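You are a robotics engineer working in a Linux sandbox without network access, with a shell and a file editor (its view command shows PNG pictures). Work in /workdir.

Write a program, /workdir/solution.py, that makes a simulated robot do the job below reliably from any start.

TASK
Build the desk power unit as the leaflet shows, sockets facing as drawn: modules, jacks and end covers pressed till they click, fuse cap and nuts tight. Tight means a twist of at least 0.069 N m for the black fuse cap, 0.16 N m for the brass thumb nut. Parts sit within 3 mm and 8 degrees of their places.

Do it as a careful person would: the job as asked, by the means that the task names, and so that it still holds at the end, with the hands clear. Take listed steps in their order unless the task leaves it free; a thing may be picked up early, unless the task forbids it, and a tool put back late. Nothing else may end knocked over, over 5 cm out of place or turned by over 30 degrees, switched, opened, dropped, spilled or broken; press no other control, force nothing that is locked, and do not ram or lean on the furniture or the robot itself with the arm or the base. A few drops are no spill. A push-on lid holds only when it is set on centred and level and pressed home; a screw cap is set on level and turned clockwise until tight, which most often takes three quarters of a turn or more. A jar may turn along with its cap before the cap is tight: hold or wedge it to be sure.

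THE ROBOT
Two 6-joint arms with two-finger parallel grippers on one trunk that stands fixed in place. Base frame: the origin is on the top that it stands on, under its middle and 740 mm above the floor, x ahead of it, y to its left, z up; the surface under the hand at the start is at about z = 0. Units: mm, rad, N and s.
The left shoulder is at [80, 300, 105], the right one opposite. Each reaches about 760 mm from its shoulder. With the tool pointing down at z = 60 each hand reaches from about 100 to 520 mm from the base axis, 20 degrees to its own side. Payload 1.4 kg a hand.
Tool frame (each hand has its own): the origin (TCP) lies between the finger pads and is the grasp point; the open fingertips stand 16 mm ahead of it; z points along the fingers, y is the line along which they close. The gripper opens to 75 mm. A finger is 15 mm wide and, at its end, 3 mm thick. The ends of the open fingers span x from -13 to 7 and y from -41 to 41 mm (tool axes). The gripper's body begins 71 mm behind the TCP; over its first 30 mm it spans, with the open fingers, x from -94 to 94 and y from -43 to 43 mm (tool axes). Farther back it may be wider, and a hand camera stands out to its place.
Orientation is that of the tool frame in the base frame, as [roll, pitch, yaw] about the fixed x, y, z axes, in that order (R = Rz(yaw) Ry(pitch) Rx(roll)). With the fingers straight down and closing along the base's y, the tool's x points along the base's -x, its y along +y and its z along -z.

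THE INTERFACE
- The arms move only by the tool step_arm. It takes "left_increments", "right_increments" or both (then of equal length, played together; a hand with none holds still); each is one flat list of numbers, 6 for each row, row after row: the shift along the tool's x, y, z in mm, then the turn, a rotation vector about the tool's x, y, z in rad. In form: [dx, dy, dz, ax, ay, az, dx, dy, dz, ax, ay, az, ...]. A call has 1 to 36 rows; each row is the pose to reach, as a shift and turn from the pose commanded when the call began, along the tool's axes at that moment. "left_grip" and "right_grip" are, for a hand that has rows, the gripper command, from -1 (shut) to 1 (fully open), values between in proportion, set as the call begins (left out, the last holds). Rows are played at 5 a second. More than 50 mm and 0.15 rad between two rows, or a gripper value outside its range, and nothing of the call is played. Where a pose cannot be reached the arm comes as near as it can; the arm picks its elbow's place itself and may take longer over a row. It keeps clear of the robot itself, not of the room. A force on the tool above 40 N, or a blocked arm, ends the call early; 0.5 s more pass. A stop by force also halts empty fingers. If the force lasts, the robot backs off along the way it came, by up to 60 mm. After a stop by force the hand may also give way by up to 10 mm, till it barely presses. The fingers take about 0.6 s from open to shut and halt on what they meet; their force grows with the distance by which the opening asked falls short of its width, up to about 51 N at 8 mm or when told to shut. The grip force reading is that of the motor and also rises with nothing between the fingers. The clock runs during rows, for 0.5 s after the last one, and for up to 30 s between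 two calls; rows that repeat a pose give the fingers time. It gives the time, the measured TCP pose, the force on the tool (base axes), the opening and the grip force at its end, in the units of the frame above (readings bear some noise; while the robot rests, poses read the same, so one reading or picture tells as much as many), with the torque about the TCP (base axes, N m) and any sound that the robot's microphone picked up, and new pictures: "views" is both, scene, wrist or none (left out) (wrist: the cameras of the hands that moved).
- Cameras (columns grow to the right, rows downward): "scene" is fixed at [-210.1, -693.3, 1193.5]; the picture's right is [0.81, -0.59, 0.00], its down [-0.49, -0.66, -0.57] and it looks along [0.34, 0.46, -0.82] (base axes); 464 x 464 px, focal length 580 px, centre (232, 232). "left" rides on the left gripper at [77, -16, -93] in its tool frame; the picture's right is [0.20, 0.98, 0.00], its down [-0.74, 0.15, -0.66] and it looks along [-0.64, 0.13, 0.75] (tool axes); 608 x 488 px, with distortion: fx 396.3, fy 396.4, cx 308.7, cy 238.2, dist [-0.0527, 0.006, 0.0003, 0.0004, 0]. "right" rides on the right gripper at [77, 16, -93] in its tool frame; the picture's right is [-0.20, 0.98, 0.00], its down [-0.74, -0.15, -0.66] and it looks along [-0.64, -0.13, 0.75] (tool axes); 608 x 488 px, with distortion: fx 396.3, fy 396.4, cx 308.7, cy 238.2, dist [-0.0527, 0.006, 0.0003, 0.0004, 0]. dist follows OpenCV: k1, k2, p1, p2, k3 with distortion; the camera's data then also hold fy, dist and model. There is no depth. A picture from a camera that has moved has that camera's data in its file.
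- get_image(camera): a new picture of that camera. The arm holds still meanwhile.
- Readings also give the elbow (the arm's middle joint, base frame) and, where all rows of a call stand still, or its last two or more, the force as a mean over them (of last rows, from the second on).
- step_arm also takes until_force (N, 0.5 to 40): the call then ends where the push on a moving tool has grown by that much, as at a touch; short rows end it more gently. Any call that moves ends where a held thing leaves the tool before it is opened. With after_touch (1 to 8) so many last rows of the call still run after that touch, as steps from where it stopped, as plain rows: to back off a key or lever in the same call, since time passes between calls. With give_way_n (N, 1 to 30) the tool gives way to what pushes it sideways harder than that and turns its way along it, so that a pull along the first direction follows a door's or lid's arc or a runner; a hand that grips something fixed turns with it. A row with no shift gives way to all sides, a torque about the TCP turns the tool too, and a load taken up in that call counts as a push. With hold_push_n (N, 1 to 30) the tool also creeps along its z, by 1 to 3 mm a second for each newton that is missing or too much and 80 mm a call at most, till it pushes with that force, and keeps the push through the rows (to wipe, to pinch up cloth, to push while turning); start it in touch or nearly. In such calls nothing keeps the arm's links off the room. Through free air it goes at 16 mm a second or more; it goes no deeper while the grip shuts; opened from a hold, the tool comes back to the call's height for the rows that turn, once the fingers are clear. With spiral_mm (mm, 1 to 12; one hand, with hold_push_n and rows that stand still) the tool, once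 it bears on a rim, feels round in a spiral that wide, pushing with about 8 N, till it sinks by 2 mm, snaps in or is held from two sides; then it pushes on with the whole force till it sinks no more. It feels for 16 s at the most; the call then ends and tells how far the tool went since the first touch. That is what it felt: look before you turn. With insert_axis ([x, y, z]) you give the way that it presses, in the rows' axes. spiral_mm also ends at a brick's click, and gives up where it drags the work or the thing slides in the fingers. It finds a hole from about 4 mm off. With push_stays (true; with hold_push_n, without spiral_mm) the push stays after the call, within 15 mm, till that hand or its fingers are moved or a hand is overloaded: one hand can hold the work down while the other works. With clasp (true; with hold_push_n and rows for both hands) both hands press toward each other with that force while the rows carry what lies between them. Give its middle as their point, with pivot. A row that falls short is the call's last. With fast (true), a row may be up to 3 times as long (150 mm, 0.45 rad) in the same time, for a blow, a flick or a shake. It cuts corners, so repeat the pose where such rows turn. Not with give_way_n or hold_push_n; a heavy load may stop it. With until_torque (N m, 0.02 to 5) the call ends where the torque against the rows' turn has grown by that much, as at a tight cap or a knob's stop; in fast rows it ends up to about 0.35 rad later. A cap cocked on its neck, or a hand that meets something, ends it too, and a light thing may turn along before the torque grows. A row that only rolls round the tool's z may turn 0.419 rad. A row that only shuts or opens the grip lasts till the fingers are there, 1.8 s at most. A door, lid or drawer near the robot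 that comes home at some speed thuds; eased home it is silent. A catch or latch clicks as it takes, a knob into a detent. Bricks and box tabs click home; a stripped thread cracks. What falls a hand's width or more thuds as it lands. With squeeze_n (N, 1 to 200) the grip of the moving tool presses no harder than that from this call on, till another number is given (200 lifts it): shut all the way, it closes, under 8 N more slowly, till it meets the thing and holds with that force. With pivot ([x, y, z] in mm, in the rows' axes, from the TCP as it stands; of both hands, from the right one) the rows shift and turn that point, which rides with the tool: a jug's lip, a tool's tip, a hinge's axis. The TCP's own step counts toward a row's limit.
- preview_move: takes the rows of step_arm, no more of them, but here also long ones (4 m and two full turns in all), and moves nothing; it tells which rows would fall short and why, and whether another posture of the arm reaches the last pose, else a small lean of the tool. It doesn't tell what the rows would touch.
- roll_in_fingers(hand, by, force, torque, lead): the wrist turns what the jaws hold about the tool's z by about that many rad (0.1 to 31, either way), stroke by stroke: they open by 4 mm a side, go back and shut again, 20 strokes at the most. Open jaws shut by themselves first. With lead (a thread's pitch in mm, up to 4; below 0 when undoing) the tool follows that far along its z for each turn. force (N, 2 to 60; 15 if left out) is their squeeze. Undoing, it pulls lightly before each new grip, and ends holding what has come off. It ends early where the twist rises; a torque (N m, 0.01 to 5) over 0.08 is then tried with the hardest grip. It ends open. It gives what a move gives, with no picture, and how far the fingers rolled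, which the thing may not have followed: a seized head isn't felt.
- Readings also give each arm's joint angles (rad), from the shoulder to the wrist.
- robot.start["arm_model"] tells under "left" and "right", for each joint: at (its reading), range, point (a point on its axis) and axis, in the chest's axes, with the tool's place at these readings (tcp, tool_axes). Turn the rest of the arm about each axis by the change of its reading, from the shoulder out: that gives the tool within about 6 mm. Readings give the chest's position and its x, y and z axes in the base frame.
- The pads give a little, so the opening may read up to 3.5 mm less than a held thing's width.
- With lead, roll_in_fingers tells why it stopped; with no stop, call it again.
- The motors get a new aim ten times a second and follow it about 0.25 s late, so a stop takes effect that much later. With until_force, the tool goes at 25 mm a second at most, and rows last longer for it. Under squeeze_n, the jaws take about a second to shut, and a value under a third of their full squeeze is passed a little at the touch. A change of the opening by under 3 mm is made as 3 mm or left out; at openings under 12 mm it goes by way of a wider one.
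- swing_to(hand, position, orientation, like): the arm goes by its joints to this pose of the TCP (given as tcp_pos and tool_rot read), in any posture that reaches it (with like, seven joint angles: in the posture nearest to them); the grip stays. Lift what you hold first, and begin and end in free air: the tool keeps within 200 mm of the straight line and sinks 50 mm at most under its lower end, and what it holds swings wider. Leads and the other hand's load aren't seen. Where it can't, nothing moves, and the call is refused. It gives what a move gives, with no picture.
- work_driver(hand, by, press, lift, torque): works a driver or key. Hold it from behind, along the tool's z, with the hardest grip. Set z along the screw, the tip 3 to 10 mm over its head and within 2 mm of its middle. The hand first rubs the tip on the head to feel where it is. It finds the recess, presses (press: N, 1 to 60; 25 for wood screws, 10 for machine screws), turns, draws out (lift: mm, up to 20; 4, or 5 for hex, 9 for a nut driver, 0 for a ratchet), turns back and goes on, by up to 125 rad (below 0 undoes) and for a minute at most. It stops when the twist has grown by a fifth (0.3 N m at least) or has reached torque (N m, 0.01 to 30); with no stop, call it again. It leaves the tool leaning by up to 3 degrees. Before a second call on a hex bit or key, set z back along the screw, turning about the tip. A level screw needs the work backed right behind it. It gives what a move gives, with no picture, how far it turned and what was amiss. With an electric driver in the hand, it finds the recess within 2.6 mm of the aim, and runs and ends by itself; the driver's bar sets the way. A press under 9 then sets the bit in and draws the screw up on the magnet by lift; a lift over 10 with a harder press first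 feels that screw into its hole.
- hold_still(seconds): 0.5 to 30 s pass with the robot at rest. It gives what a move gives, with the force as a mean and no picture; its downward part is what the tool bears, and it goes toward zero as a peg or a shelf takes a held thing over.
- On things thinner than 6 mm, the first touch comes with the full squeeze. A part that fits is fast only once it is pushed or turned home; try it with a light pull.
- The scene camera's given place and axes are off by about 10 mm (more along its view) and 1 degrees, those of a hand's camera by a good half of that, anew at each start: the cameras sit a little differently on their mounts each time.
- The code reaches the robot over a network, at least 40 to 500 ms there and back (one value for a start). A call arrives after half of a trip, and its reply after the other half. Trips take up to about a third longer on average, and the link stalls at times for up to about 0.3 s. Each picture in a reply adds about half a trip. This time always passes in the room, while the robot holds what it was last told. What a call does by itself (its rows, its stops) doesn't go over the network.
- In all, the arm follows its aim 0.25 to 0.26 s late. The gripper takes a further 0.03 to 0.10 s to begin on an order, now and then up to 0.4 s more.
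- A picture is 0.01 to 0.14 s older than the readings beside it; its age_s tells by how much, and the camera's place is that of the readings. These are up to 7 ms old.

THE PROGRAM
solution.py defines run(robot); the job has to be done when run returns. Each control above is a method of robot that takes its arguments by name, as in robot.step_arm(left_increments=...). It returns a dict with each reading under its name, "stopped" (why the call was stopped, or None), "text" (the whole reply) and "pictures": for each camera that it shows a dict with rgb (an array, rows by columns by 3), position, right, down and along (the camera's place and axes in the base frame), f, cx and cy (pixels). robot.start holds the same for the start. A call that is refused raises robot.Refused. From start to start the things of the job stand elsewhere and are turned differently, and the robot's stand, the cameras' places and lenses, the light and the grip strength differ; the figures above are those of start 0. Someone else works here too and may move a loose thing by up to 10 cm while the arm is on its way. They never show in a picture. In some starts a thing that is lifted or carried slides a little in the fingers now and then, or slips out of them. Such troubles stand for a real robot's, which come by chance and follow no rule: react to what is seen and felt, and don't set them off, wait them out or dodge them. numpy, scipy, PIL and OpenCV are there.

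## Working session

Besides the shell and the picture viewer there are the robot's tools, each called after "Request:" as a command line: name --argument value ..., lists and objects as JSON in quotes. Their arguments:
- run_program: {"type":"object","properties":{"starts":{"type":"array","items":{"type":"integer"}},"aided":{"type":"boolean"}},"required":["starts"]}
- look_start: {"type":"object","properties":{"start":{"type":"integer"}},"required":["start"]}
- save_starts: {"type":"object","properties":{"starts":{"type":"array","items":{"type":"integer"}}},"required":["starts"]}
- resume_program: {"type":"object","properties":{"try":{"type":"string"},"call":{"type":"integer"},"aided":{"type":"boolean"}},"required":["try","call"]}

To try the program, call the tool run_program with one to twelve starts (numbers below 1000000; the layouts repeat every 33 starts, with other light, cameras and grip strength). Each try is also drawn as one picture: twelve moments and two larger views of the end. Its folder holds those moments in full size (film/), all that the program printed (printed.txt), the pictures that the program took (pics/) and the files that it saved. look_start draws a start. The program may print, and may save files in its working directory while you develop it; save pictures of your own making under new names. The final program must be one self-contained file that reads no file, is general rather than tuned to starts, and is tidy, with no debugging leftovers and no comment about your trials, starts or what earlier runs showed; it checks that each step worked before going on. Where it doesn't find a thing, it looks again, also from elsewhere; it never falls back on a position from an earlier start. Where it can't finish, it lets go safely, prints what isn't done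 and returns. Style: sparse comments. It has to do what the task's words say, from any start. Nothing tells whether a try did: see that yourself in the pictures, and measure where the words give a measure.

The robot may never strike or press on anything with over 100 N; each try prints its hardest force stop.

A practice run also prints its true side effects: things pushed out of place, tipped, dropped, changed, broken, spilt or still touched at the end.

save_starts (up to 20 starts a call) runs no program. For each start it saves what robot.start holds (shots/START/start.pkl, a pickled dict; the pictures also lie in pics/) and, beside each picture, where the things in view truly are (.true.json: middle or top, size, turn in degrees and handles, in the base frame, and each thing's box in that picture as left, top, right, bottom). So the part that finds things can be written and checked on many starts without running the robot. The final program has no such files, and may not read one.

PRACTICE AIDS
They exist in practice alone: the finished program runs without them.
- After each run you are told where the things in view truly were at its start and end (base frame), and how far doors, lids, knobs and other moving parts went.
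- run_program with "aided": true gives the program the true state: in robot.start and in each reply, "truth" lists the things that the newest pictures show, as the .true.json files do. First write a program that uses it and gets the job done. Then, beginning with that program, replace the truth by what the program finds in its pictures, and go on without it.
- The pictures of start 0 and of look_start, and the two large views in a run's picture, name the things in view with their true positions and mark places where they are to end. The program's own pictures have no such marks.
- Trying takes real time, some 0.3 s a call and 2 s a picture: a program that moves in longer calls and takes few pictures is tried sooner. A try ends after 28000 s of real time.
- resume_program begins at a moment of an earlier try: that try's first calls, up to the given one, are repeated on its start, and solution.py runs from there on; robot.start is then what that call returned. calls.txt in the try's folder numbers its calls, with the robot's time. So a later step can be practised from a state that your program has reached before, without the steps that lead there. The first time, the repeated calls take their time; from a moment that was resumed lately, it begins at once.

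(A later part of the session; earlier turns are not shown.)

```bash
cd /workdir; cat src/80_job.py src/90_run.py
```

```text
# ---------------------------------------------------------------- the job

TAPS = np.array([(0, 0), (1, 0), (-1, 0), (0, 0), (0.5, 1), (0.5, -1), (-0.5, 1), (-0.5, -1)])
CLOCKWISE = np.array([turn(z=-angle) for angle in np.arange(0, 720, 4) * DEG])


class Step:
    """A part's seat on its host, the heights over it at which the part enters and catches, and how it is made fast."""

    def __init__(self, kind, host, x, z, entry, catch=0., torque=0.):
        self.kind, self.host, self.seat, self.entry, self.catch, self.torque = kind, host, shift(x, 0, z), entry, catch, torque
        self.lean = (8 if torque else 28 if kind is FUSE else 20) * DEG
        self.inside, self.sunk = max(entry - 8, catch), entry - {NUT: 1.1, CAP: 1.75}.get(kind, 3.5)
        self.proud = entry + 5 if torque else entry - 0.5 if catch else 5
        self.play = {NUT: 1.8, FRAME: 5}.get(kind, 3)
        self.taps = TAPS * (0.7 if kind.round else 2.2 if kind is FRAME else 1.3)
        self.wall = (RIM + FASCIA - TONGUE_TOP) * (kind is COVER)


STEPS = ([Step(kind, HOUSING, x, FLOOR, RIM - FLOOR, 10 if kind is DATA else 5.5)
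          for kind, x in zip(MODULES, (WALLS[:-1] + WALLS[1:]) / 2)]
         + [Step(kind, DATA, x, TOP - 20, 20, 6) for kind, x in zip(JACKS, PORTS.values())]
         + [Step(FUSE, HOLDER, 0, 20.7, 25.3), Step(CAP, HOLDER, 0, TOP, 6.2, 4.3, torque=0.069),
            Step(FRAME, HOUSING, 0, RIM, STUD_TOP - RIM)]
         + [Step(NUT, HOUSING, s * STUD_X, RIM + FASCIA, 8.3, 5.5, torque=0.16) for s in BOTH]
         + [Step(COVER, HOUSING, s * TONGUE_X, FLOOR, TONGUE_TOP - FLOOR, 6) for s in BOTH])


class Builder(Handler):
    """Guides the parts into their places and makes them fast."""

    def __init__(self, robot):
        super().__init__(robot)
        self.adrift, self.needed_fit, self.presses = False, 0., 0

    def host(self, step):
        return next(body for body in self.world.built if body.kind is step.host)

    def seat(self, step, height=0.):
        return self.host(step).pose @ step.seat @ shift(z=height)

    def find_housing(self):
        """Looks for the housing afresh, with all that is built into it."""
        world, unit = self.world, self.world.built
        for body, x in itertools.product(unit[:1], (-170, 0, 170)):
            world.doubt(apply(body.pose, (x, 0, 0)))
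        world.built = []
        try:
            unit = self.find_group(unit or [Body(HOUSING, np.eye(4))])
        finally:
            world.built = unit
        self.adrift = False

    def check_housing(self):
        self.adrift = self.world.unit_fit < self.needed_fit
        if self.adrift:
            self.needed_fit *= 0.8
            raise Failed('the housing is not where it was')

    def sight(self, arm, step):
        """Looks at the held part and its host. Returns where the part is, as seen from its seat."""
        view, host = self.look(arm), self.host(step)
        self.check_housing()
        if host.kind is not HOUSING:
            host.loosen((0.3, 0.3, 0, 0, 0, 0.005))
            fit([(view, host)], self.world.bodies, (3,))
            host.place(host.pose)
        return (inv(self.seat(step)) @ arm.tool @ arm.hold)[:3, 3]

    def has_entered(self, arm, step):
        spot = self.sight(arm, step)
        return spot[2] < step.sunk and norm(spot[:2]) < step.play

    def wobble(self, arm, step, twins):
        """Turns a cap or nut to and fro on the rim and circles it meanwhile, so that it drops onto the thread."""
        tools = self.seat(step, step.entry - 2) @ twins @ inv(arm.hold)
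        rows = [arm.aim(shift(radius * np.cos(k), radius * np.sin(k)) @ tools[min(2 * abs((k + 8) % 16 - 8), len(tools) - 1)])
                for k, radius in enumerate(np.interp(range(33), (0, 25, 32), (0.5, 2.5, 0)))]
        self.play(arm, paced([arm.command] + rows))

    def bites(self, arm, step, twins):
        """Gives a cap or nut its first turn. Returns whether it is then seen on the thread; if not, it is turned back."""
        if not self.has_entered(arm, step):
            self.wobble(arm, step, twins)
        tools = self.seat(step, step.catch - 0.5) @ twins @ inv(arm.hold)
        with contextlib.suppress(Failed):
            self.twist(arm, tools, 0.1)
            if self.has_entered(arm, step):
                return True
        self.turn_back(arm, tools)
        return False

    def guide(self, arm, step, twins):
        """Lines the held part up and lowers it, from slightly different places till it is seen to enter."""
        def tool(height):
            berth = 0.2 * np.sign(step.seat[0, 3]) * np.clip(height - step.entry, 0, step.wall) + 0.4 * (step.kind in MODULES[:-1])
            return self.seat(step, height) @ shift(tap[0] + berth, tap[1]) @ twins[0] @ inv(arm.hold)

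        def sinks(height):
            self.glide(arm, tool(height), stride=2)
            return (arm.tool - tool(height))[2, 3] < 2 or arm.reading('wrist_force')[2] < 10 + 1.5 * attempt

        def lowest():
            heights = np.arange(step.catch, step.inside + 1)
            room = self.world.room(arm, arm.solve(np.array([tool(h) for h in heights]))[0], self.width, [arm.held])
            return heights[np.argmax(np.minimum(room, 1.5))]

        def enters():
            if step.torque:
                sinks(step.catch - 1)
                return self.bites(arm, step, twins)
            return sinks(step.entry - 4.5) and sinks(step.inside) and self.has_entered(arm, step) and sinks(lowest())

        tap = step.taps[0]
        self.travel(arm, arm.raised(tool(step.entry + step.wall), 16), views='wrist')
        self.sight(arm, step)
        for attempt, tap in enumerate(step.taps):
            for _ in range(3):
                if strain(arm, tool(step.inside)[None], self.width) >= NEVER or tool(0)[2, 2] > -np.cos(2.5 * step.lean):
                    raise Failed(f'the {step.kind.name} hangs askew')
                self.glide(arm, tool(step.entry + 3), stride=6, views='wrist')
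                self.sight(arm, step)
                if apart(arm.tool, tool(step.entry + 3), step.kind.shape.radius) < 1.5:
                    break
                arm.trim()
            self.glide(arm, tool(step.entry + 1.5))
            self.settle(arm, tool(step.entry + 1.5), 0.5 + step.kind.shape.radius / 200)
            if enters():
                break
            self.glide(arm, tool(step.entry + 9), views='wrist')
            self.sight(arm, step)
        else:
            raise Failed(f'the {step.kind.name} does not go in')

    def height(self, arm, step):
        """How far the newest part stands above its seat, by sight. If it has left its place, it counts as loose again."""
        world, view, body = self.world, self.picture(arm), self.world.built.pop()
        view.hand.append((body.shape, inv(view.pose) @ body.pose))
        world.locate(view)
        view.hand.pop()
        world.built.append(body)
        self.check_housing()
        seat = self.seated(body, step)
        starts = [shift(z=z) @ seat for z in np.arange(0, step.entry + 3, 3)]
        fit_best(view, body, world.bodies, starts, (0.4, 0.4, 3, 0.02, 0.02, 0.02), (6, 3))
        height = apply(body.pose - seat, body.shape.centre)[2]
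        body.place(shift(z=height) @ seat)
        if not self.rig.clicks and (body.score < 0.45 or height > step.proud):
            starts = [start @ turn(*tilt) for start in starts[::-2][:3] for tilt in [(0, 0, 0), *circle(0.3, 0, n=4)]]
            fit_best(view, body, world.bodies, starts, (3, 3, 3, 0.2, 0.2, 0.1), (14, 7, 3))
            world.loose.append(world.built.pop())
            body.propped = True
            raise Failed(f'the {step.kind.name} is not in its place')
        return height

    def seated(self, body, step):
        return min(self.seat(step) @ step.kind.twins, key=lambda at: apart(at, body.pose))

    def set_in(self, step):
        """Brings a part into its place and lets go of it."""
        twins = step.kind.twins[::1 + step.kind.round]
        arm, goal = self.fetch(step.kind, self.seat(step, step.inside) @ twins, step.lean)
        twins = self.arc(arm, step, step.catch, inv(arm.hold), arm.held) if step.torque else twins[goal:]
        self.rig.clicks = 0
        try:
            self.guide(arm, step, twins)
        except Failed:
            if self.holds(arm) or norm((arm.tool @ arm.hold - self.seat(step))[:3, 3]) > step.entry + 3:
                raise
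        self.world.built.append(self.let_go(arm))
        self.rise(arm, 25, views='wrist')
        self.height(arm, step)

    def press(self, step, body):
        """Pushes a part home with the fingertips."""
        gap, top = 10 if body.kind in JACKS else 37, min(body.shape.high[2], TOP)
        tips = np.array([spin @ pose(DOWN, top * UP) @ turn(y=lean) @ shift(-1, 0, -TIP)
                         for spin in spins(2) for lean in np.arange(-30, 21, 5) * DEG])
        costs = np.array([strain(arm, body.pose @ tips, gap, self.world, self.world.built) + arm.parked
                          for arm in self.rig.arms]) + 30 * (1 + tips[:, 2, 2])
        side, best = np.unravel_index(np.argmin(costs), costs.shape)
        arm, tip = self.rig.arms[side], tips[best]
        if apart(arm.tool, body.pose @ tip, 60) > 50:
            self.make_way(arm)
            self.travel(arm, shift(z=15) @ body.pose @ tip, gap, 'wrist')
            self.height(arm, step)
        self.glide(arm, shift(z=10) @ body.pose @ tip, shift(z=2) @ body.pose @ tip, stride=6, gap=gap)
        axis = -arm.tool[2, :3]
        for _ in range(3):
            self.wait(arm, 12, hold_push_n=30, insert_axis=axis.tolist())
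            if self.rig.clicks:
                break
        arm.command = arm.command @ shift(*axis * ((inv(arm.command) @ arm.read)[:3, 3] @ axis + 14))
        self.glide(arm, shift(z=16) @ body.pose @ tip, views='wrist')
        arm.command = arm.command @ shift(*axis * ((inv(arm.command) @ arm.read)[:3, 3] @ axis))
        self.presses += 1
        if self.height(arm, step) > (3 if self.rig.clicks else 0.7) or not self.rig.clicks and self.presses < 3:
            raise Failed(f'the {step.kind.name} has not clicked home')

    def arc(self, arm, step, height, grasp, body):
        """The longest run of clockwise turns through which this arm can take the part."""
        tools = self.seat(step, height) @ CLOCKWISE @ grasp
        good = strain(arm, tools, self.width + 2 * SPARE, self.world, [body]) < 3
        good[1:] &= np.abs(np.diff(arm.solve(tools)[0][:, 5])) < 0.3
        runs = ndimage.label(good)[0]
        if not runs.any():
            raise Failed(f'the {arm.side} hand cannot turn the {step.kind.name}')
        return CLOCKWISE[runs == np.argmax(np.bincount(runs)[1:]) + 1][:62]

    def twist(self, arm, tools, torque):
        """Turns what the fingers hold through these poses. Returns whether it met that torque.

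        The wrist springs back at such a stop, so it then goes a little further and stays wound up.
        """
        rows = [arm.aim(shift(z=-1) @ tool) for tool in tools[nearest(tools, arm.tool):]]
        stopped = self.rig.step({arm: paced([arm.command] + rows[:max(len(rows) - 4, 1)])[:36]}, until_torque=torque)
        if stopped and 'torque' not in stopped:
            raise Failed(stopped)
        if stopped:
            here = nearest(rows, arm.read)
            self.play(arm, paced([arm.command] + rows[here:here + 5]))
        return bool(stopped)

    def turn_back(self, arm, tools):
        rows = paced([arm.command] + [arm.aim(tool) for tool in tools[nearest(tools, arm.tool)::-1]])
        self.play(arm, rows + rows[-1:], views='wrist')

    def screw(self, step, body):
        """Turns a cap or nut down stroke by stroke, till it holds against half as much again as is asked."""
        grasp, arcs = pose(DOWN, (body.shape.high[2] - 8.5 + TIP) * UP) @ shift(1), {}
        for arm in self.rig.arms:
            with contextlib.suppress(Failed):
                arcs[arm] = len(self.arc(arm, step, 0, grasp, body)) - 10 * arm.parked
        arm = max(arcs, key=arcs.get, default=arm)
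        height, squeeze, snug = max((body.pose - self.seat(step))[2, 3], 0), 12 + 150 * step.torque, False
        self.make_way(arm)
        start = self.seat(step, height) @ self.arc(arm, step, height, grasp, body)[0] @ grasp
        self.travel(arm, shift(z=14) @ start, self.width + 2 * SPARE, 'wrist')
        for _ in range(30):
            height = np.clip(self.height(arm, step), 0, step.entry)
            tools = self.seat(step, height) @ self.arc(arm, step, height, grasp, body)[:14 if snug else None] @ grasp
            self.glide(arm, tools[0], stride=8)
            self.wait(arm, 4, 0, squeeze_n=squeeze)
            self.check_grip(arm, body)
            tight = self.twist(arm, tools, 1.5 * step.torque if snug else 0.1)
            self.wait(arm, 3, self.width + 2 * SPARE)
            arm.trim()
            if tight and snug and height < 1.5:
                return self.rise(arm, 30)
            squeeze, snug = squeeze + 6 * (snug and not tight), tight
            self.turn_back(arm, shift(z=5) @ tools)
        raise Failed(f'the {step.kind.name} does not get tight')

    def build_in(self, step):
        """Does whatever is still missing of a step."""
        world = self.world
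        if (self.adrift or not world.built) and not any(arm.held for arm in self.rig.arms):
            self.find_housing()
        if len(world.built) < STEPS.index(step) + 2:
            self.set_in(step)
        body = world.built[-1]
        if step.catch:
            (self.screw if step.torque else self.press)(step, body)
        body.place(self.seated(body, step))

    def install(self, step):
        self.used, self.rebuffs, self.needed_fit, self.presses = [], 0, 0.55, 0
        self.persist(self.build_in, step)

    def withdraw(self):
        for arm in self.rig.arms * 2:
            with contextlib.suppress(Failed):
                self.recover(keep=False)
            with contextlib.suppress(Failed):
                self.park(arm)


def run(robot):
    builder, to_do = Builder(robot), list(STEPS)
    try:
        builder.survey()
        while to_do:
            builder.install(to_do[0])
            to_do.pop(0)
    except Failed as trouble:
        print('giving up:', trouble)
    finally:
        builder.withdraw()
        print('not done: ' + ', '.join(step.kind.name for step in to_do) if to_do else 'the unit is built')
```

```bash
cd /workdir; cat src/75_hands.py
```

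```text
# ---------------------------------------------------------------- taking and putting down

def slides(moves):
    """Moves of a part between the fingers: across them, along them and about their pads."""
    return [shift(x, 0, z) @ about((0, 0, 10), turn(y=swing)) for x, z, swing in np.reshape(moves, (-1, 3))]


# A held part has stayed, crept or slipped: where to begin its fit, its spread, the reaches and the score that will do.
SLIPS = [([np.eye(4)], (0.14, 0.4, 0.1, 0.004, 0.004, 0.004), (4, 3), 0.85),
         (slides(np.r_[np.eye(4, 3), -np.eye(3)] * (1.5, 1.5, 0.06)), (0.4, 0.4, 0.6, 0.008, 0.012, 0.008), (6, 3), 0.72),
         (slides(grid((-4, 4), (-6, 0, 6, 12), np.arange(-5, 6) * 0.2)), (3, 0.4, 3, 0.008, 0.1, 0.008), (14, 7, 3), 0)]


def squared(kind, hold):
    """The hold as the fingers force it to be: the part midway between them and flat against them."""
    line = hold[:3, :3] @ unit(hold[1, :3] * (1, 1, 0) if kind.round else hold[1, :3].round())
    hold = about((0, 0, 10), turn(*np.cross(line, (0, 1, 0)))) @ hold
    return shift(y=-apply(hold, kind.shape.centre)[1]) @ hold


class Handler(Mover):
    """Finds parts, takes them and puts them down till a hand holds them as they are needed."""

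    def __init__(self, robot):
        super().__init__(robot)
        self.width, self.origin, self.used = 0., None, []
        self.rebuffs, self.block_tries, self.written_off = 0, 6, 0

    def glide(self, arm, *tools, stride=14., **options):
        """Goes straight through these true poses."""
        way = [arm.aim(between(a, b, share)) for a, b in itertools.pairwise((arm.tool, *tools)) for share in (0.5, 1)]
        rows = paced([arm.command] + way, stride)
        self.play(arm, rows + rows[-1:], **options)

    def settle(self, arm, tool, within):
        for _ in range(3):
            miss = apart(arm.tool, tool, arm.held.shape.radius if arm.held else 30)
            if within < miss < 7 and abs(arm.reading('wrist_force')[2]) < 12:
                arm.trim()
                self.glide(arm, tool)

    def rise(self, arm, height, **options):
        self.glide(arm, arm.raised(arm.tool, min(height, 12)), arm.raised(arm.tool, height), **options)

    def make_way(self, arm):
        for other in self.rig.arms:
            if other is not arm:
                self.park(other)

    def look(self, arm):
        view = self.picture(arm)
        if arm.held:
            self.see_load(arm, view)
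        self.world.locate(view)
        return view

    def holds(self, arm):
        return max(self.width - 6.5, 2) < arm.gap < self.width + 3.5

    def check_grip(self, arm, body):
        if not self.holds(arm):
            raise Failed(f'the {body.kind.name} is not in the fingers as it should be')

    def see_load(self, arm, view):
        """Finds how the held part sits in the fingers, and hides it from the rest of the fitting."""
        body, tool, tries = arm.held, arm.tool, []
        self.check_grip(arm, body)
        for starts, spread, reaches, enough in SLIPS:
            for slide in starts:
                body.place(tool @ slide @ squared(body.kind, arm.hold))
                body.loosen(spread, tool[:3, :3])
                score = support(fit([(view, body)], self.world.bodies, reaches))
                doubt = bool(tries) * np.interp(apart(tool @ arm.hold, body.pose), (0, 4, 30), (0.07, 0.11, 0.15))
                gain, area = agreement(view, body, self.world.bodies)
                tries.append((score - doubt, gain / (area + 50), inv(tool) @ body.pose))
            if max(found[0] for found in tries) > enough:
                break
        body.score, _, hold = max(tries, key=lambda found: found[0] + found[1] * (body.kind is not FUSE))
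        if body.score < 0.3:
            raise Failed(f'the {body.kind.name} has shifted in the fingers')
        body.place(tool @ hold)
        if body.kind in HOLLOW:
            orient(view, body, [])
        arm.hold = inv(tool) @ body.pose
        view.hand.append((body.shape, inv(view.pose) @ body.pose))
        view.labels[view.cover([(body.shape, body.pose)], 5)] = HIDDEN

    def inspect(self, body, view):
        """Takes a close look at a lying part. Returns whether it is what and where it was believed to be."""
        def belief(score, guess):
            if guess is body:
                return score + (0.25 if body.kind in HOLLOW else 0.04)
            return score - surplus(guess, world.bodies)

        world, before, centre = self.world, body.pose, body.centre
        world.loose.remove(body)
        scene, guesses = near(world.bodies, centre, 150), [body]
        if body.kind in LOOSE:
            guesses += [Body(body.kind, about(centre, spin) @ before, body.propped) for spin in spins(4)[1:]]
            guesses += [Body(NUT, before @ about(NUT.shape.centre, turn(y=np.pi)), body.propped)] * (body.kind is NUT)
            guesses += [guess for blob in blobs(view, unexplained(view, scene))
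                        if blob.alone > 0.7 and norm(blob.spot - centre) < 30 for guess in likely(blob)]
        score, best = max(compare(guesses, [view], scene, (12, 6, 3)), key=lambda pair: belief(*pair), default=(0, None))
        if best:
            best.merit, best.score = 1., score
            world.loose.append(best)
            if best.kind in HOLLOW:
                orient(view, best, scene)
            if best.kind is NUMBER and not best.certainty:
                read_number(view, best, scene)
        else:
            body.place(before)
            world.lose(body)
        return best is body and apart(before, body.pose) < 8

    def search(self, views, kind):
        """Takes one more picture in search of a part."""
        world = self.world
        if len(views) > 22:
            raise Failed(f'the {kind.name} is nowhere to be seen')
        if len(views) % 10 == 0:
            world.seen = np.minimum(world.seen, 0)
            for lost in world.lost.values():
                if world.short_of(lost.kind) > 0:
                    world.doubt(lost.centre)
        views.append(self.scout(world.interest(), self.rig.arms))
        world.locate(views[-1])
        world.chart(views[-1:])
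        world.note(views[-1])

    def find_group(self, group):
        """Searches for a long thing and what is joined to it, till it has been seen from end to end."""
        views, kind = [], group[0].kind
        while True:
            self.search(views, kind)
            rough = find_long(kind, views, self.world.bodies)
            if rough:
                ends = apply(rough.pose, np.outer(BOTH, (kind.shape.high[0] + 25, 0, 0)))
                unseen = [end for end in ends if not any(view.label_at(view.project(end)) for view in views)]
                for end in unseen:
                    self.world.doubt(end)
                if len(views) > (7 if unseen else 2) and fit_group(group, rough.pose, views, self.world.bodies) > 0.4:
                    return group

    def probe(self, views):
        """After every second view, seeks the lost parts on top of other things."""
        world = self.world
        for lost in world.lost.values():
            if world.short_of(lost.kind) > 0 and len(views) % 2 == 0:
                world.loose += find_propped(world, lost, views, self.dice)

    def find_frame(self):
        """Searches the top for the frame; if it has slipped from the fingers, first the unit."""
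        world, views = self.world, []
        while FRAME in world.lost and world.lost[FRAME].centre[2] > RIM and len(views) < 8 and not world.lying(FRAME):
            self.search(views, FRAME)
            self.probe(views)
        if not world.lying(FRAME):
            world.loose += self.find_group([Body(FRAME, np.eye(4))])

    def find(self, kind):
        """The best known part of a kind. Other parts that have gone missing are sought too, so as not to be hit."""
        world, views = self.world, []
        if kind is FUSE and self.block_tries and not world.lying(FUSE):
            self.block_tries -= 1
            fuse = Body(FUSE, self.find(BLOCK).pose @ shift(z=5.2))
            world.loose.append(fuse)
        if kind is FRAME:
            self.find_frame()
        while not world.lying(kind) or world.missing > self.written_off and len(views) < 8:
            self.search(views, kind)
            world.revise(views)
            if kind is FUSE and not world.lying(FUSE):
                world.loose += find_fuse(views[-1], world.bodies, world.on_top)
            self.probe(views)
        self.written_off = world.missing
        return max(world.lying(kind), key=lambda body: (body.propped, body.merit == 1, body.score))

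    def way_back(self, arm, body, tool, width):
        """Where the hand can set a part down again: where it lay or, if that is on the unit, on a free spot."""
        low = apply(body.pose, body.shape.points)[:, 2].min()
        if low < FLOOR - 0.3:
            return tool
        low = min(low, headroom(tool[None], width)[0] - 3)
        tools = np.array([shift(*(spot - body.centre)[:2], -low) @ tool for spot in SPOTS])
        return tools[np.argmin(strain(arm, tools, width, self.world, slant=1) - 0.1 * self.world.openness(SPOTS, body).clip(max=50))]

    def take(self, arm, body, grasp, width):
        self.make_way(arm)
        self.width, self.origin = width, self.way_back(arm, body, body.pose @ grasp, width)
        self.used.append((arm, grasp))
        self.travel(arm, arm.raised(body.pose @ grasp, 42), width + 2 * SPARE, 'wrist')
        view = self.look(arm)
        unchanged = self.inspect(body, view)
        self.world.revise([view])
        tool = body.pose @ grasp
        if not unchanged or body not in self.world.loose or self.world.room(arm, arm.solve(tool[None])[0], width, [body]) < -2:
            return False
        self.glide(arm, arm.raised(tool, 22), tool, stride=10, until_force=20)
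        self.settle(arm, tool, 1.2)
        if apart(arm.tool, tool) > 3.5:
            raise Failed(f'the {arm.side} hand does not get down to the {body.kind.name}')
        self.wait(arm, 5, 0, squeeze_n=15 if body.kind is FUSE else 45 if body.kind in MODULES else 30)
        self.check_grip(arm, body)
        self.world.loose.remove(body)
        self.block_tries *= body.kind is not FUSE
        arm.held, arm.hold, body.propped = body, squared(body.kind, inv(arm.tool) @ body.pose), False
        self.rise(arm, 45, views='wrist')
        self.see_load(arm, self.picture(arm))
        return True

    def let_go(self, arm):
        body, arm.held = arm.held, None
        body.place(arm.tool @ arm.hold)
        self.play(arm, [arm.read] * 2, self.width + 2 * SPARE)
        return body

    def put(self, arm, tipped, place):
        """Sets the held part down, unless it has slid in the fingers or the place has been taken."""
        planned = tipped @ inv(arm.hold)
        self.travel(arm, arm.raised(planned, 40), views='wrist')
        self.world.revise([self.look(arm)])
        tool = tipped @ inv(arm.hold)
        if apart(planned, tool) > 6 or self.world.room(arm, arm.solve(tool[None])[0], self.width) < -1:
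            return
        self.glide(arm, arm.raised(tool, 12), shift(z=0.3) @ tool, stride=8)
        body = self.let_go(arm)
        body.place(shift(*(body.centre - apply(place, body.shape.centre))[:2]) @ place)
        self.world.loose.append(body)
        self.rise(arm, 45)

    def drag(self, body):
        """Draws a part towards the open with the shut fingertips on its top."""
        def ease(arm, tools):
            q, margin = arm.solve(tools)
            return np.min([world.room(arm, q, -SPARE, [body], parked=True), 100 * margin, headroom(tools, 0)], 0).clip(max=ROOMY)

        world, moves = self.world, circle(60, 0, n=16)
        spots = body.centre * (1, 1, 0) + moves
        gains = np.min([world.openness(spots, body), spots[:, 0] - 70, 500 - from_shoulders(spots).min(0)], 0)
        move = shift(*moves[np.argmax(gains)])
        top = body.centre + UP * np.min((body.shape.high - body.shape.centre) / (np.abs(body.pose[2, :3]) + 1e-6))
        tools = np.array([pose(DOWN, top) @ spin @ turn(*tilt) @ shift(-1, 0, -TIP) for spin in spins(24)
                          for tilt in grid((0, -0.35, 0.35), np.arange(-4, 4) * 0.2).reshape(-1, 2)])
        eases = np.array([np.minimum(ease(arm, tools), ease(arm, move @ tools)) for arm in self.rig.arms])
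        side, best = np.unravel_index(np.argmax(eases - 4 * tools[:, 2, 2]), eases.shape)
        if eases[side, best] > 1:
            arm, tool = self.rig.arms[side], shift(z=-4) @ tools[best]
            self.make_way(arm)
            self.travel(arm, arm.raised(tool, 30), 0)
            self.glide(arm, tool, move @ tool, stride=5)
            self.rise(arm, 45)

    def rebuff(self, body):
        """After a vain try at a part it is looked for afresh; after several it is first drawn into the open."""
        self.rebuffs += 1
        self.world.lose(body)
        if self.rebuffs > 1 and body.score > 0.75 and body.kind in LOOSE:
            self.recover(keep=False)
            self.drag(body)

    def fetch(self, kind, goals, lean):
        """Returns the arm that holds the part ready for one of the goals, and the number of that goal."""
        for _ in range(12):
            arm = next((arm for arm in self.rig.arms if arm.held), None)
            body = arm.held if arm else self.find(kind)
            route = Route(self.world, self.rig.arms, body, goals, lean)
            if not arm:
                try:
                    arm, grasp, width = route.first_grasp(self.used, 18 + 2 * self.rebuffs ** 2)
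                    if not self.take(arm, body, grasp, width):
                        continue
                except Failed:
                    if body in self.world.loose:
                        self.rebuff(body)
                    raise
            goal, stop = route.next_place(arm, self.width)
            if not stop:
                return arm, goal
            self.put(arm, *stop)
        raise Failed(f'the {kind.name} could not be taken as it is needed')

    def unload(self, arm):
        """Takes back what the hand holds, and sets it down by feel."""
        self.travel(arm, arm.raised(self.origin, 35))
        self.rig.step({arm: paced([arm.command, arm.aim(self.origin)], 4)}, until_force=12)
        self.world.lose(self.let_go(arm))
        self.rise(arm, 45)

    def back_off(self, arm):
        """Frees a hand that the robot has halted next to its own foot or shoulder."""
        reads = np.array([shift(*move) @ arm.read for move in circle(12, 8, n=12)])
        self.play(arm, [reads[np.argmax(arm.leeway(inverse(arm.side, reads)[0], arm.gap))]] * 2)

    def recover(self, keep):
        """Lifts the hands clear after a mishap. With `keep`, a part that is still seen in the fingers stays there."""
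        text = self.rig.reply['text']
        for arm in self.rig.arms:
            if re.search(arm.side + " hand out of reach.*robot's body", text):
                self.back_off(arm)
            if arm.held and not self.holds(arm):
                self.play(arm, [arm.read] * 3)
            if arm.held and arm.gap < 2:
                arm.held.place(arm.tool @ arm.hold)
                self.world.lose(arm.held)
                arm.held = None
            low = self.lowest(arm, arm.joints[None])[0]
            if low < CRUISE - 5:
                self.play(arm, [arm.read] * 2, arm.gap + 8 if arm.shut and not arm.held else None)
                self.rise(arm, CRUISE - low)
                arm.command = arm.read
            if arm.held and keep:
                with contextlib.suppress(Failed):
                    self.see_load(arm, self.picture(arm))
                    continue
            if arm.held:
                self.unload(arm)

    def persist(self, action, *arguments, tries=12):
        for attempt in range(tries):
            try:
                if attempt:
                    self.recover(keep=attempt % 3 > 0)
                return action(*arguments)
            except Failed as trouble:
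                if attempt == tries - 1:
                    raise
                print('trying again:', trouble)
```

```bash
cd /workdir; cat src/65_moves.py; sed -n '/^#### STEP 14 /,$p' runs/049_start9/trace.txt | cut -c1-220 | sed -n '25,70p'
```

```text
# ---------------------------------------------------------------- moving and looking

CRUISE = 85.


class Mover:
    """Takes the hands about without touching anything, and keeps the world up to date from their pictures."""

    def __init__(self, robot):
        self.rig, self.world, self.dice = Rig(robot), World(), np.random.default_rng(0)

    def play(self, arm, rows, gap=None, views=None, **options):
        for first in range(0, len(rows), 36):
            if views and first + 36 >= len(rows):
                options['views'] = views
            stopped = self.rig.step({arm: rows[first:first + 36]}, gap, **options)
            if stopped:
                raise Failed(stopped)

    def wait(self, arm, rows=1, gap=None, **options):
        self.play(arm, [arm.command] * rows, gap, **options)

    def lowest(self, arm, q):
        points, radii = arm.spheres(q, arm.gap)
        low = (points[..., 2] - radii).min(1)
        if arm.held:
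            loads = arm.tools(q) @ arm.hold
            low = np.minimum(low, (loads[:, 2, :3] @ arm.held.shape.points.T).min(1) + loads[:, 2, 3])
        return low

    def way(self, arm, goal):
        """Joint readings from here to the goal: up, across and down."""
        ends = np.array([arm.joints, goal])
        up, down = (arm.solve(arm.raised(tool, CRUISE - low))[0] for tool, low in zip(arm.tools(ends), self.lowest(arm, ends)))
        need = min(self.world.room(arm, np.array([up, down]), arm.gap).min() - 0.5, ROOMY)
        ways, costs = [], []
        for spread in np.linspace(0, 1, 150):
            shares = np.sort(self.dice.uniform(-0.3, 1.3, (2, 6)).clip(0, 1), 0) if spread else np.c_[[1 / 3, 2 / 3]]
            vias = up + (down - up) * shares + spread * self.dice.normal((0, -0.2, 0, 0, 0, 0), 0.35)
            way = np.vstack([np.linspace(a, b, 10) for a, b in itertools.pairwise([up, *vias.clip(*LIMITS * 0.98), down])])
            room = min(self.world.room(arm, way, arm.gap).min(), self.lowest(arm, way).min() - 55)
            if room >= min(need, 2):
                ways.append(way)
                costs.append(np.abs(np.diff(way, axis=0)).max(1).sum() + max(need - room, 0) / 2)
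            if room >= need and (not spread or len(ways) > 5):
                break
        if not ways:
            raise Failed(f'the {arm.side} arm has no free way')
        return np.r_[np.linspace(ends[0], up, 4), ways[np.argmin(costs)], np.linspace(down, goal, 4)]

    def travel(self, arm, tool, gap=None, views=None):
        """Takes the hand to a pose. If it meets something, it backs off and keeps away from there in future."""
        arm.slack = np.zeros(6)
        way = self.way(arm, inverse(arm.side, arm.aim(tool))[0])
        rows = paced([arm.command, *forward(arm.side, way[1:])])
        try:
            self.play(arm, rows + rows[-1:], gap, views)
            if apart(arm.read, arm.command, 100) > 16:
                raise Failed(f'the {arm.side} hand fell short')
        except Failed as trouble:
            if 'held thing' not in str(trouble):
                arm.bumps += [arm.joints, way[-1]]
                back = way[np.argmin(norm(way - arm.joints))::-1][:5]
                self.rig.step({arm: paced([arm.command, *forward(arm.side, back)])})
            raise
        finally:
            arm.trim(np.interp(apart(arm.read, arm.command, 100), (1, 4), (0.2, 1)))

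    def park(self, arm):
        if not arm.parked:
            self.travel(arm, arm.rest)

    def picture(self, arm):
        if arm.side not in self.rig.reply['pictures']:
            self.wait(arm, views='wrist')
        view = arm.view()
        if arm.tone is not None:
            label(view, arm.tone)
        return view

    def outlooks(self, arm, spots, weights):
        """Free poses from which the hand sees these spots well, the best first, each after its worth."""
        q = self.dice.uniform((-1.6, -0.8, 0.9, 0.5, -1.1, -1.95), (1.6, 0.9, 2.4, 1.48, 1.1, 1.95), (5000, 6))
        eyes = arm.tools(q) @ arm.mount
        good = np.flatnonzero((eyes[:, 2, 2] < -0.72) & (np.abs(eyes[:, 2, 3] - 300) < 90))
        good = good[self.lowest(arm, q[good]) > CRUISE]
        good = good[self.world.room(arm, q[good], 0) > 10][:300]
        worth = []
        for eye in eyes[good]:
            arm.blind.place(eye)
            worth.append(weights @ (sharpness(spots - eye[:3, 3]) * arm.blind.label_at(arm.blind.project(spots))))
        worth = worth / (1 + 0.08 * np.abs(q[good] - arm.joints).max(1))
        return [(worth[i], arm, arm.tools(q[good[i]])) for i in np.argsort(-worth)[:4]]

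    def scout(self, weights, arms, least=0.):
        """Takes the picture that shows most of the weighted spots, if it is worth that much."""
        wanted = weights > 0.02 * weights.max()
        choices = [choice for arm in arms for choice in self.outlooks(arm, SPOTS[wanted], weights[wanted])]
        for worth, arm, tool in sorted(choices, key=lambda choice: -choice[0]):
            if worth < least:
                return None
            try:
                self.travel(arm, tool, 0, 'wrist')
                return self.picture(arm)
            except Failed as trouble:
                print('looking from elsewhere:', trouble)
        raise Failed('no place to look from')

    def get_bearings(self):
        """Looks round from above the near part of the top, and learns the cameras' seats and the arms' errors."""
        rig, world, views = self.rig, self.world, []
        shots = {arm: [(rig.reply['pictures'][arm.side], arm.gap)] for arm in rig.arms}
        for gap in OPEN / 2, 0:
            rig.step({arm: [arm.read] * 4 for arm in rig.arms}, gap, views='wrist')
            for arm in rig.arms:
                shots[arm].append((rig.reply['pictures'][arm.side], arm.gap))
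        for arm in rig.arms:
            arm.blind = View(shots[arm][0][0], arm.mount)
            fingers = [(shape, np.eye(4)) for shape in (FINGERS[-1].shape, FINGERS[1].shape, PALM)]
            arm.blind.labels = np.pad(~arm.blind.cover(fingers, 14)[14:-14, 14:-14], 14)
            self.park(arm)
        for arm in rig.arms:
            own, before = [], world.seen.copy()
            for _ in range(6):
                weights = 0.35 ** (world.seen - 0.7 * before) * np.interp(at_cells(world.inside, SPOTS), (-250, 0), (0.1, 1))
                own.append(self.scout(weights * (SPOTS[:, 0] > 60), [arm]))
                own[-1].labels = np.uint8(arm.blind.labels)
                world.note(own[-1])
                shots[arm] = (shots[arm] + [(rig.reply['pictures'][arm.side], arm.gap)])[:5]
            self.park(arm)
            seat_camera(arm, shots[arm], own)
            arm.tone = top_tone(own)
            for view in own:
                label(view, arm.tone)
                arm.anchor(view, SLACK, learn=True)
            views += own
        match_blobs(views)
        for view in views:
            view.place(view.pose)
        world.built = [b for b in [find_long(HOUSING, views, [])] if b]
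        frame = [b for b in [find_long(FRAME, views, world.built)] if b]
        for most, reaches in (1, (12, 6, 3)), (3, (6, 3)):
            world.chart(views)
            world.loose = frame + discover(views, views, world.built + frame, world.on_top, most)
            calibrate(views, world.bodies, reaches)
            world.votes[:] = 0
        world.chart(views)
        world.seen[:] = 0
        for view in views:
            world.note(view)
        return views

    def survey(self):
        world, views = self.world, self.get_bearings()
        for _ in range(16):
            view = self.scout(world.interest(), self.rig.arms, 0 if any(map(world.short_of, LOOSE)) else 25)
            if not view:
                break
            views.append(view)
            world.locate(views[-1])
            world.chart(views[-1:])
            world.revise(views)
            world.note(views[-1])
        calibrate(views, world.bodies, (6, 3))
        world.votes[:] = 0
        world.chart(views)
        for view, body in itertools.product(views, world.lying(COVER)):
            orient(view, body, world.bodies)
        return views


  485 load gap -1.1 sup 0.85 moved [ 0.08 -0.06  0.03  0.    0.03  0.01]
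  485 look l slack [-0.3  0.2  0.1  0.2  0.1  0.1] unit 0.87 [182.8  98.8 -90.2]
  485 sight [-0.5  0.9 22.9] tilt [0.1 0.3]
  486 glide [184.1 245.5  79.3] miss [-0.2  0.2 -0.1] [-0.   0.3  0. ] F [0.2, -1.1, 1.8]
  486 load gap -1.1 sup 0.84 moved [ 0.02 -0.   -0.01  0.    0.07  0.01]
  486 look l slack [-0.1  0.4  0.1 -0.5  0.1  0.1] unit 0.88 [182.9  99.1 -90.1]
  486 sight [-0.6  0.4  9.1] tilt [ 0.3 -1. ]
  487 glide [184.  245.4  78. ] miss [ 0.1 -0.3  0.1] [-0.1  0.5  0.3] F [0.7, -0.1, 1.1]
  488 glide [184.  245.5  73.5] miss [ 0.1 -0.2  0. ] [0.1 0.5 0.3] F [0.5, -1.0, 2.5]
  489 wait () {'views': 'wrist'} moved [0. 0. 0.] gap 19.8 30.0 F [1.1, -0.7, 3.4]
  489 load gap -1.1 sup 0.94 moved [ 0.04 -0.06 -0.01  0.01  0.08 -0.  ]
  489 look l slack [-0.2  0.2  0.3 -0.5  0.2  0.1] unit 0.87 [182.9  99.  -90.1]
  489 sight [ 0.  -0.2  3.2] tilt [ 0.1 -0.5]
  490 twist arc 248 tq 0.10 turned -193 False M [ 0.1  -0.08  0.02] F [ 0.6 -2.6 -0.7] lag [ 0.6  0.5  0.5 -0.2 -0.2 -0.2]
  491 wait () {'views': 'wrist'} moved [0. 0. 0.] gap 19.8 30.3 F [-0.8, -1.1, 1.0]
  491 load gap -1.1 sup 0.92 moved [-0.01  0.04 -0.01 -0.    0.01 -0.01]
  491 look l slack [-0.9 -0.   0.4  0.  -0.   0.2] unit 0.83 [182.4  98.9 -90.2]
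  491 sight [-0.1  0.1  2.2] tilt [ 0.1 -0.4]
  493 glide [188.  243.1  96.6] miss [ 0.4 -0.4 -0.7] [-0. -0. -0.] F [-0.4, -1.7, -1.6]
  493 HEIGHT fuse cap 1.6 sup 0.89 slack [-0.5  0.5  0.3  0.3 -0.5 -0.1] unit 0.83 [182.   98.5 -90.3]
   [494] left hand out of reach, approached as far as the arm can: row 11 (row 11: the arm would meet the robot's body; short by 5.0 mm and 0.105 rad)
trying again: the left hand fell short
   [496] left hand out of reach, approached as far as the arm can: row 12 (row 12: the arm would meet the robot's body; short by 4.0 mm and 0.157 rad)
trying again: the left hand fell short
   [498] left hand out of reach, approached as far as the arm can: row 6 (row 6: the arm would meet the robot's body; short by 6.0 mm and 0.157 rad)
trying again: the left hand fell short
   [500] left hand out of reach, approached as far as the arm can: row 6 (row 6: the arm would meet the robot's body; short by 6.0 mm and 0.157 rad)
   [501] left hand out of reach, approached as far as the arm can: row 1 (row 1: the arm would meet the robot's body; short by 2.0 mm and 0.052 rad)
trying again: the left hand fell short
   [503] left hand out of reach, approached as far as the arm can: row 3 (row 3: the arm would meet the robot's body; short by 3.0 mm and 0.087 rad)
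trying again: the left hand fell short
   [505] left hand out of reach, approached as far as the arm can: row 3 (row 3: the arm would meet the robot's body; short by 4.0 mm and 0.122 rad)
trying again: the left hand fell short
   [507] left hand out of reach, approached as far as the arm can: row 3 (row 3: the arm would meet the robot's body; short by 11.0 mm and 0.157 rad)
trying again: the left hand fell short
   [509] left hand out of reach, approached as far as the arm can: row 3 (row 3: the arm would meet the robot's body; short by 4.0 mm and 0.157 rad)
trying again: the left hand fell short
   [511] left hand out of reach, approached as far as the arm can: row 2 (row 2: the arm would meet the robot's body; short by 2.0 mm and 0.052 rad)
trying again: the left hand fell short
   [513] left hand out of reach, approached as far as the arm can: row 2 (row 2: the arm would meet the robot's body; short by 2.0 mm and 0.052 rad)
trying again: the left hand fell short
   [515] left hand out of reach, approached as far as the arm can: row 2 (row 2: the arm would meet the robot's body; short by 2.0 mm and 0.087 rad)
trying again: the left hand fell short
   [517] left hand out of reach, approached as far as the arm can: row 2 (row 2: the arm would meet the robot's body; short by 3.0 mm and 0.105 rad)
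GIVING UP the left hand fell short
  519 travel l [259. 301. 120.] miss [-1.5  1.3 -0.2]
```

```bash
cd /workdir; cat src/40_arm.py
```

```text
# ---------------------------------------------------------------- arms

JOINT_AXES = (2, 1, 1, 1, 0, 2)
MASSES = ((1, (0, 0, 132), 1.2), (2, (0, 0, 126), 1.), (3, (0, 0, 0), .45), (4, (0, 0, 0), .45), (5, (0, 0, -76), .7))
OFFSET_SPREAD = np.array([0.6, 0.8, 0.8, 3, 2.5, 3.5]) * DEG
SAG_SPREAD = np.array([0.08, 0.15, 0.5, 0.8]) * DEG
SLACK = np.array([0.7, 0.7, 0.7, 0.004, 0.004, 0.004])
OPEN, TIP, SPARE, FOOT = 75., 15., 6., (40, 101, 53)


def hand_spheres():
    """Spheres that cover the right hand: centre, radius and the side to which they move as the fingers open."""
    rows = []
    for s, z in itertools.product(BOTH, (TIP, 10, 4, -4, -13, -24, -36, -49, -62)):
        back, thick = np.interp(z, (-49, TIP), (-94, -11)), np.interp(z, (-46, -13, 16), (21, 6.5, 3))
        rows += [(x, s * y, z, 0.03 * (TIP - z), s)
                 for x in np.linspace(back, 7, int((22 - back) / 11)) for y in (0, thick + SPARE)]
    rows += [(x, y, -84, 18, 0) for x in range(-80, 1, 20) for y in (-24, 0, 24)]
    rows += [(-88, y, -56, 8, 0) for y in range(-45, 46, 15)] + [(-44, 0, z, 43, 0) for z in (-125, -165)]
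    camera = [(25, 8, -115, 15), (55, 12, -115, 13), (73, 16, -107, 18), (89, 19, -113, 14), (88, 20, -81, 8), (71, 22, -61, 5)]
    return np.array(rows + [(*row, 0) for row in camera])


SPHERES = hand_spheres()


def joint_twists(frames):
    return np.array([adjoint(inv(frames[6]) @ F)[:, 3 + a] for F, a in zip(frames, JOINT_AXES)]).T


def camera_pose(picture):
    axes = np.array([picture['right'], picture['down'], picture['along']], float).T
    return pose(Rotation.from_matrix(axes).as_matrix(), picture['position'])


def paced(poses, stride=42.):
    """Rows along a closely sampled way, easing in and out."""
    poses = np.asarray(poses)
    turns = Rotation.from_matrix(poses[:, :3, :3])
    cost = np.maximum(norm(np.diff(poses[:, :3, 3], axis=0)) / stride, (turns[:-1].inv() * turns[1:]).magnitude() / 0.14)
    clock = np.r_[0, np.cumsum(cost + 1e-9)]
    n = int(clock[-1] + 2.3)
    speed = np.minimum(np.minimum(0.5 * np.arange(1, n + 1), 0.35 * np.arange(n, 0, -1)), 1)
    speed = np.r_[speed[:n // 2], [1] * int(speed.sum() < clock[-1]), speed[n // 2:]]
    where = np.interp(np.cumsum(speed) / speed.sum() * clock[-1], clock, np.arange(len(poses)))
    index = np.minimum(where.astype(int), len(poses) - 2)
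    return [between(poses[i], poses[i + 1], w - i) for i, w in zip(index, where)]


class Rig:
    """The robot's arms, its newest reply and the number of clicks that it has heard."""

    def __init__(self, robot):
        self.robot, self.reply, self.clicks = robot, robot.start, 0
        self.arms = [Arm(self, side) for side in BASES]

    def step(self, rows, gap=None, **options):
        """Plays each arm's rows, which are poses as the motors read them. Returns why it stopped early, if it did."""
        for arm, poses in rows.items():
            options[arm.side + '_increments'] = np.concatenate([to_twist(inv(arm.command) @ M) for M in poses]).tolist()
            if gap is not None:
                options[arm.side + '_grip'] = float(np.clip(2 * gap / OPEN - 1, -1, 1))
                arm.shut = gap == 0
        try:
            self.reply = self.robot.step_arm(**options)
        except self.robot.Refused as refusal:
            raise Failed(f'a move was refused: {refusal}') from None
        self.clicks += bool(re.search('heard:.*(snap|click)', self.reply['text']))
        for arm, poses in rows.items():
            arm.command = arm.read if re.search('commanded pose (is )?now|out of reach', self.reply['text']) else poses[-1]
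            if 'out of reach' in self.reply['text'] and apart(arm.read, poses[-1], 100) > 8:
                return f'the {arm.side} hand fell short'
        return self.reply['stopped']


class Arm:
    """One arm, and what is known of how its hand differs from the readings."""

    def __init__(self, rig, side):
        self.rig, self.side = rig, side
        self.command = self.read
        self.mount = inv(self.read) @ camera_pose(rig.reply['pictures'][side])
        self.errors, self.slack = Unknown(21), np.zeros(6)
        self.rest = pose(DOWN, BASES[side] + (200, 0, 15))
        self.held = self.hold = self.tone = self.blind = None
        self.bumps, self.shut, mirror = [], False, -np.sign(BASES[side][1])
        self.hand = SPHERES * (1, mirror, 1, 1, mirror)
        ahead = links(side, inverse(side, pose(DOWN, BASES[side] + (340, 0, 25)))[0])
        self.base_play = np.c_[-DOWN @ joint_twists(ahead)[:3] * OFFSET_SPREAD, 2.5 * np.eye(3)]

    def reading(self, name):
        return np.array(self.rig.reply[f'{self.side}_{name}'], float)

    @property
    def read(self):
        return pose(Rotation.from_euler('xyz', self.reading('tool_rot')).as_matrix(), self.reading('tcp_pos'))

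    @property
    def joints(self):
        return inverse(self.side, self.read)[0]

    @property
    def gap(self):
        return float(self.reading('finger_gap'))

    @property
    def tool(self):
        return self.truly(self.read)

    @property
    def parked(self):
        return norm((self.tool - self.rest)[:3, 3]) < 30

    def trim(self, share=0.5):
        """Lets the next move make up for that share of the way by which the hand rests off its command."""
        self.command = between(self.command, self.read, share)

    def play(self, read):
        """How the hand moves with each error: joint offsets, the foot's shift and lean, sag, and the tool's seat."""
        frames = links(self.side, inverse(self.side, read)[0])
        J, foot = joint_twists(frames), adjoint(inv(read) @ shift(*BASES[self.side]))
        load = [sum(0.00981 * mass * np.cross(UP, apply(frames[k], at) - frames[j][:3, 3]) @ frames[j][:3, JOINT_AXES[j]]
                    for k, at, mass in MASSES if k >= j) for j in range(1, 5)]
        play = np.c_[J * OFFSET_SPREAD, np.zeros((6, 3)), foot[:, 3:5] * 0.4 * DEG, J[:, 1:5] * load * SAG_SPREAD,
                     np.diag([1.5, 1.5, 2, 0.009, 0.009, 0.009])]
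        play[:, :9] += foot[:, :3] @ self.base_play
        return play

    def tools(self, q):
        """Quickly, for many joint readings: about where the tool truly is."""
        true = forward(self.side, q + self.errors.value[:6] * OFFSET_SPREAD)
        return shift(*self.base_play @ self.errors.value[:9]) @ true

    def solve(self, tools):
        """Quickly, for many true poses: the joint readings and their room to the limits."""
        q, margin = inverse(self.side, shift(*-self.base_play @ self.errors.value[:9]) @ tools)
        q = q - self.errors.value[:6] * OFFSET_SPREAD
        return q, np.minimum(margin + 0.02, np.minimum(q - LIMITS[0], LIMITS[1] - q).min(-1))

    def truly(self, read):
        rest = self.play(read)[:, 9:] @ self.errors.value[9:] + self.slack
        return self.tools(inverse(self.side, read)[0]) @ from_twist(rest)

    def aim(self, tool):
        """The reading at which the tool truly has this pose."""
        read = forward(self.side, self.solve(tool)[0])
        for _ in range(2):
            read = read @ inv(self.truly(read)) @ tool
        return read

    def raised(self, tool, height):
        """The pose that much higher, away from the shoulder, and leaning outward as far as the arm's reach demands."""
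        out = (tool[:3, 3] - BASES[self.side]) * (1, 1, 0)
        spot = tool[:3, 3] + UP * max(height, 0) + unit(out) * max(min(height - 20, 170 - norm(out)), 0)
        leans = Rotation.from_rotvec(np.outer(np.arange(0, 50, 2) * DEG, np.cross(unit(out), UP))).as_matrix()
        tools = np.array([pose(lean @ tool[:3, :3], spot) for lean in leans])
        return tools[np.argmax(np.minimum(self.solve(tools)[1], 0.02))]

    def hand_at(self, tools, width):
        centres = self.hand[:, :3] @ tools[:, :3, :3].transpose(0, 2, 1) + tools[:, None, :3, 3]
        return centres + self.hand[:, 4:] * (tools[:, :3, 1] * np.reshape(width, (-1, 1)) / 2)[:, None]

    def leeway(self, q, width):
        """How much nearer to its own foot and shoulder the robot would let the hand come."""
        points = self.hand_at(forward(self.side, q), width) - BASES[self.side]
        foot = np.abs(points + BASES[self.side] * UP) - FOOT
        shoulder = norm(points - SHOULDER * np.c_[np.cos(q[:, 0]), np.sin(q[:, 0]), np.zeros(len(q))][:, None]) - 48
        return (np.minimum(outside(foot), shoulder) - self.hand[:, 3]).min(1)

    def spheres(self, q, width):
        """Centres and radii of spheres over the hand and the links, for many joint readings."""
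        out = np.c_[np.cos(q[:, 0]), np.sin(q[:, 0]), np.zeros(len(q))][:, None]
        upper, fore, wrist, motor = (out * np.sin(a)[:, None, None] + UP * np.cos(a)[:, None, None]
                                     for a in np.cumsum([q[:, 1], q[:, 2] - BEND, q[:, 3] + BEND, 0 * q[:, 0] - np.pi / 2], 0))
        arm = (BASES[self.side] + SHOULDER * out + UPPER_ARM * upper * np.c_[[0.5, 0.75, 1, 1, 1, 1, 1, 1]]
               + FOREARM * fore * np.c_[[0, 0, 0, 0.25, 0.5, 0.75, 1, 1]])
        arm[:, -1:] += WRIST * wrist + 67 * motor
        return np.concatenate([self.hand_at(self.tools(q), width), arm], 1), np.r_[SPHERES[:, 3], [48] * 7, 44]

    def anchor(self, view, slack, learn=False):
        """Sets a view where the readings say, free to give by `slack` and, to learn, with the arm's errors."""
        carry = adjoint(inv(self.mount))
        view.place(self.truly(view.read) @ self.mount)
        if learn:
            play = carry @ self.play(view.read)
            view.place(view.pose @ inv(from_twist(play @ self.errors.value)))
            view.free(play, self.errors)
        view.free(carry * slack)

    def view(self):
        """The newest picture of this hand's camera."""
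        tool = self.tool
        view = View(self.rig.reply['pictures'][self.side], tool @ self.mount)
        view.arm, view.read = self, self.read
        things = [(FINGERS[s].shape, tool @ shift(y=s * self.gap / 2)) for s in BOTH] + [(PALM, tool)]
        things += [pair for arm in self.rig.arms for pair in zip(LINKS, links(arm.side, arm.joints))]
        things += [(HAND, arm.read) for arm in self.rig.arms if arm is not self] + [(STAND.shape, np.eye(4))]
        view.hand = [(shape, inv(view.pose) @ at) for shape, at in things]
        return view
```

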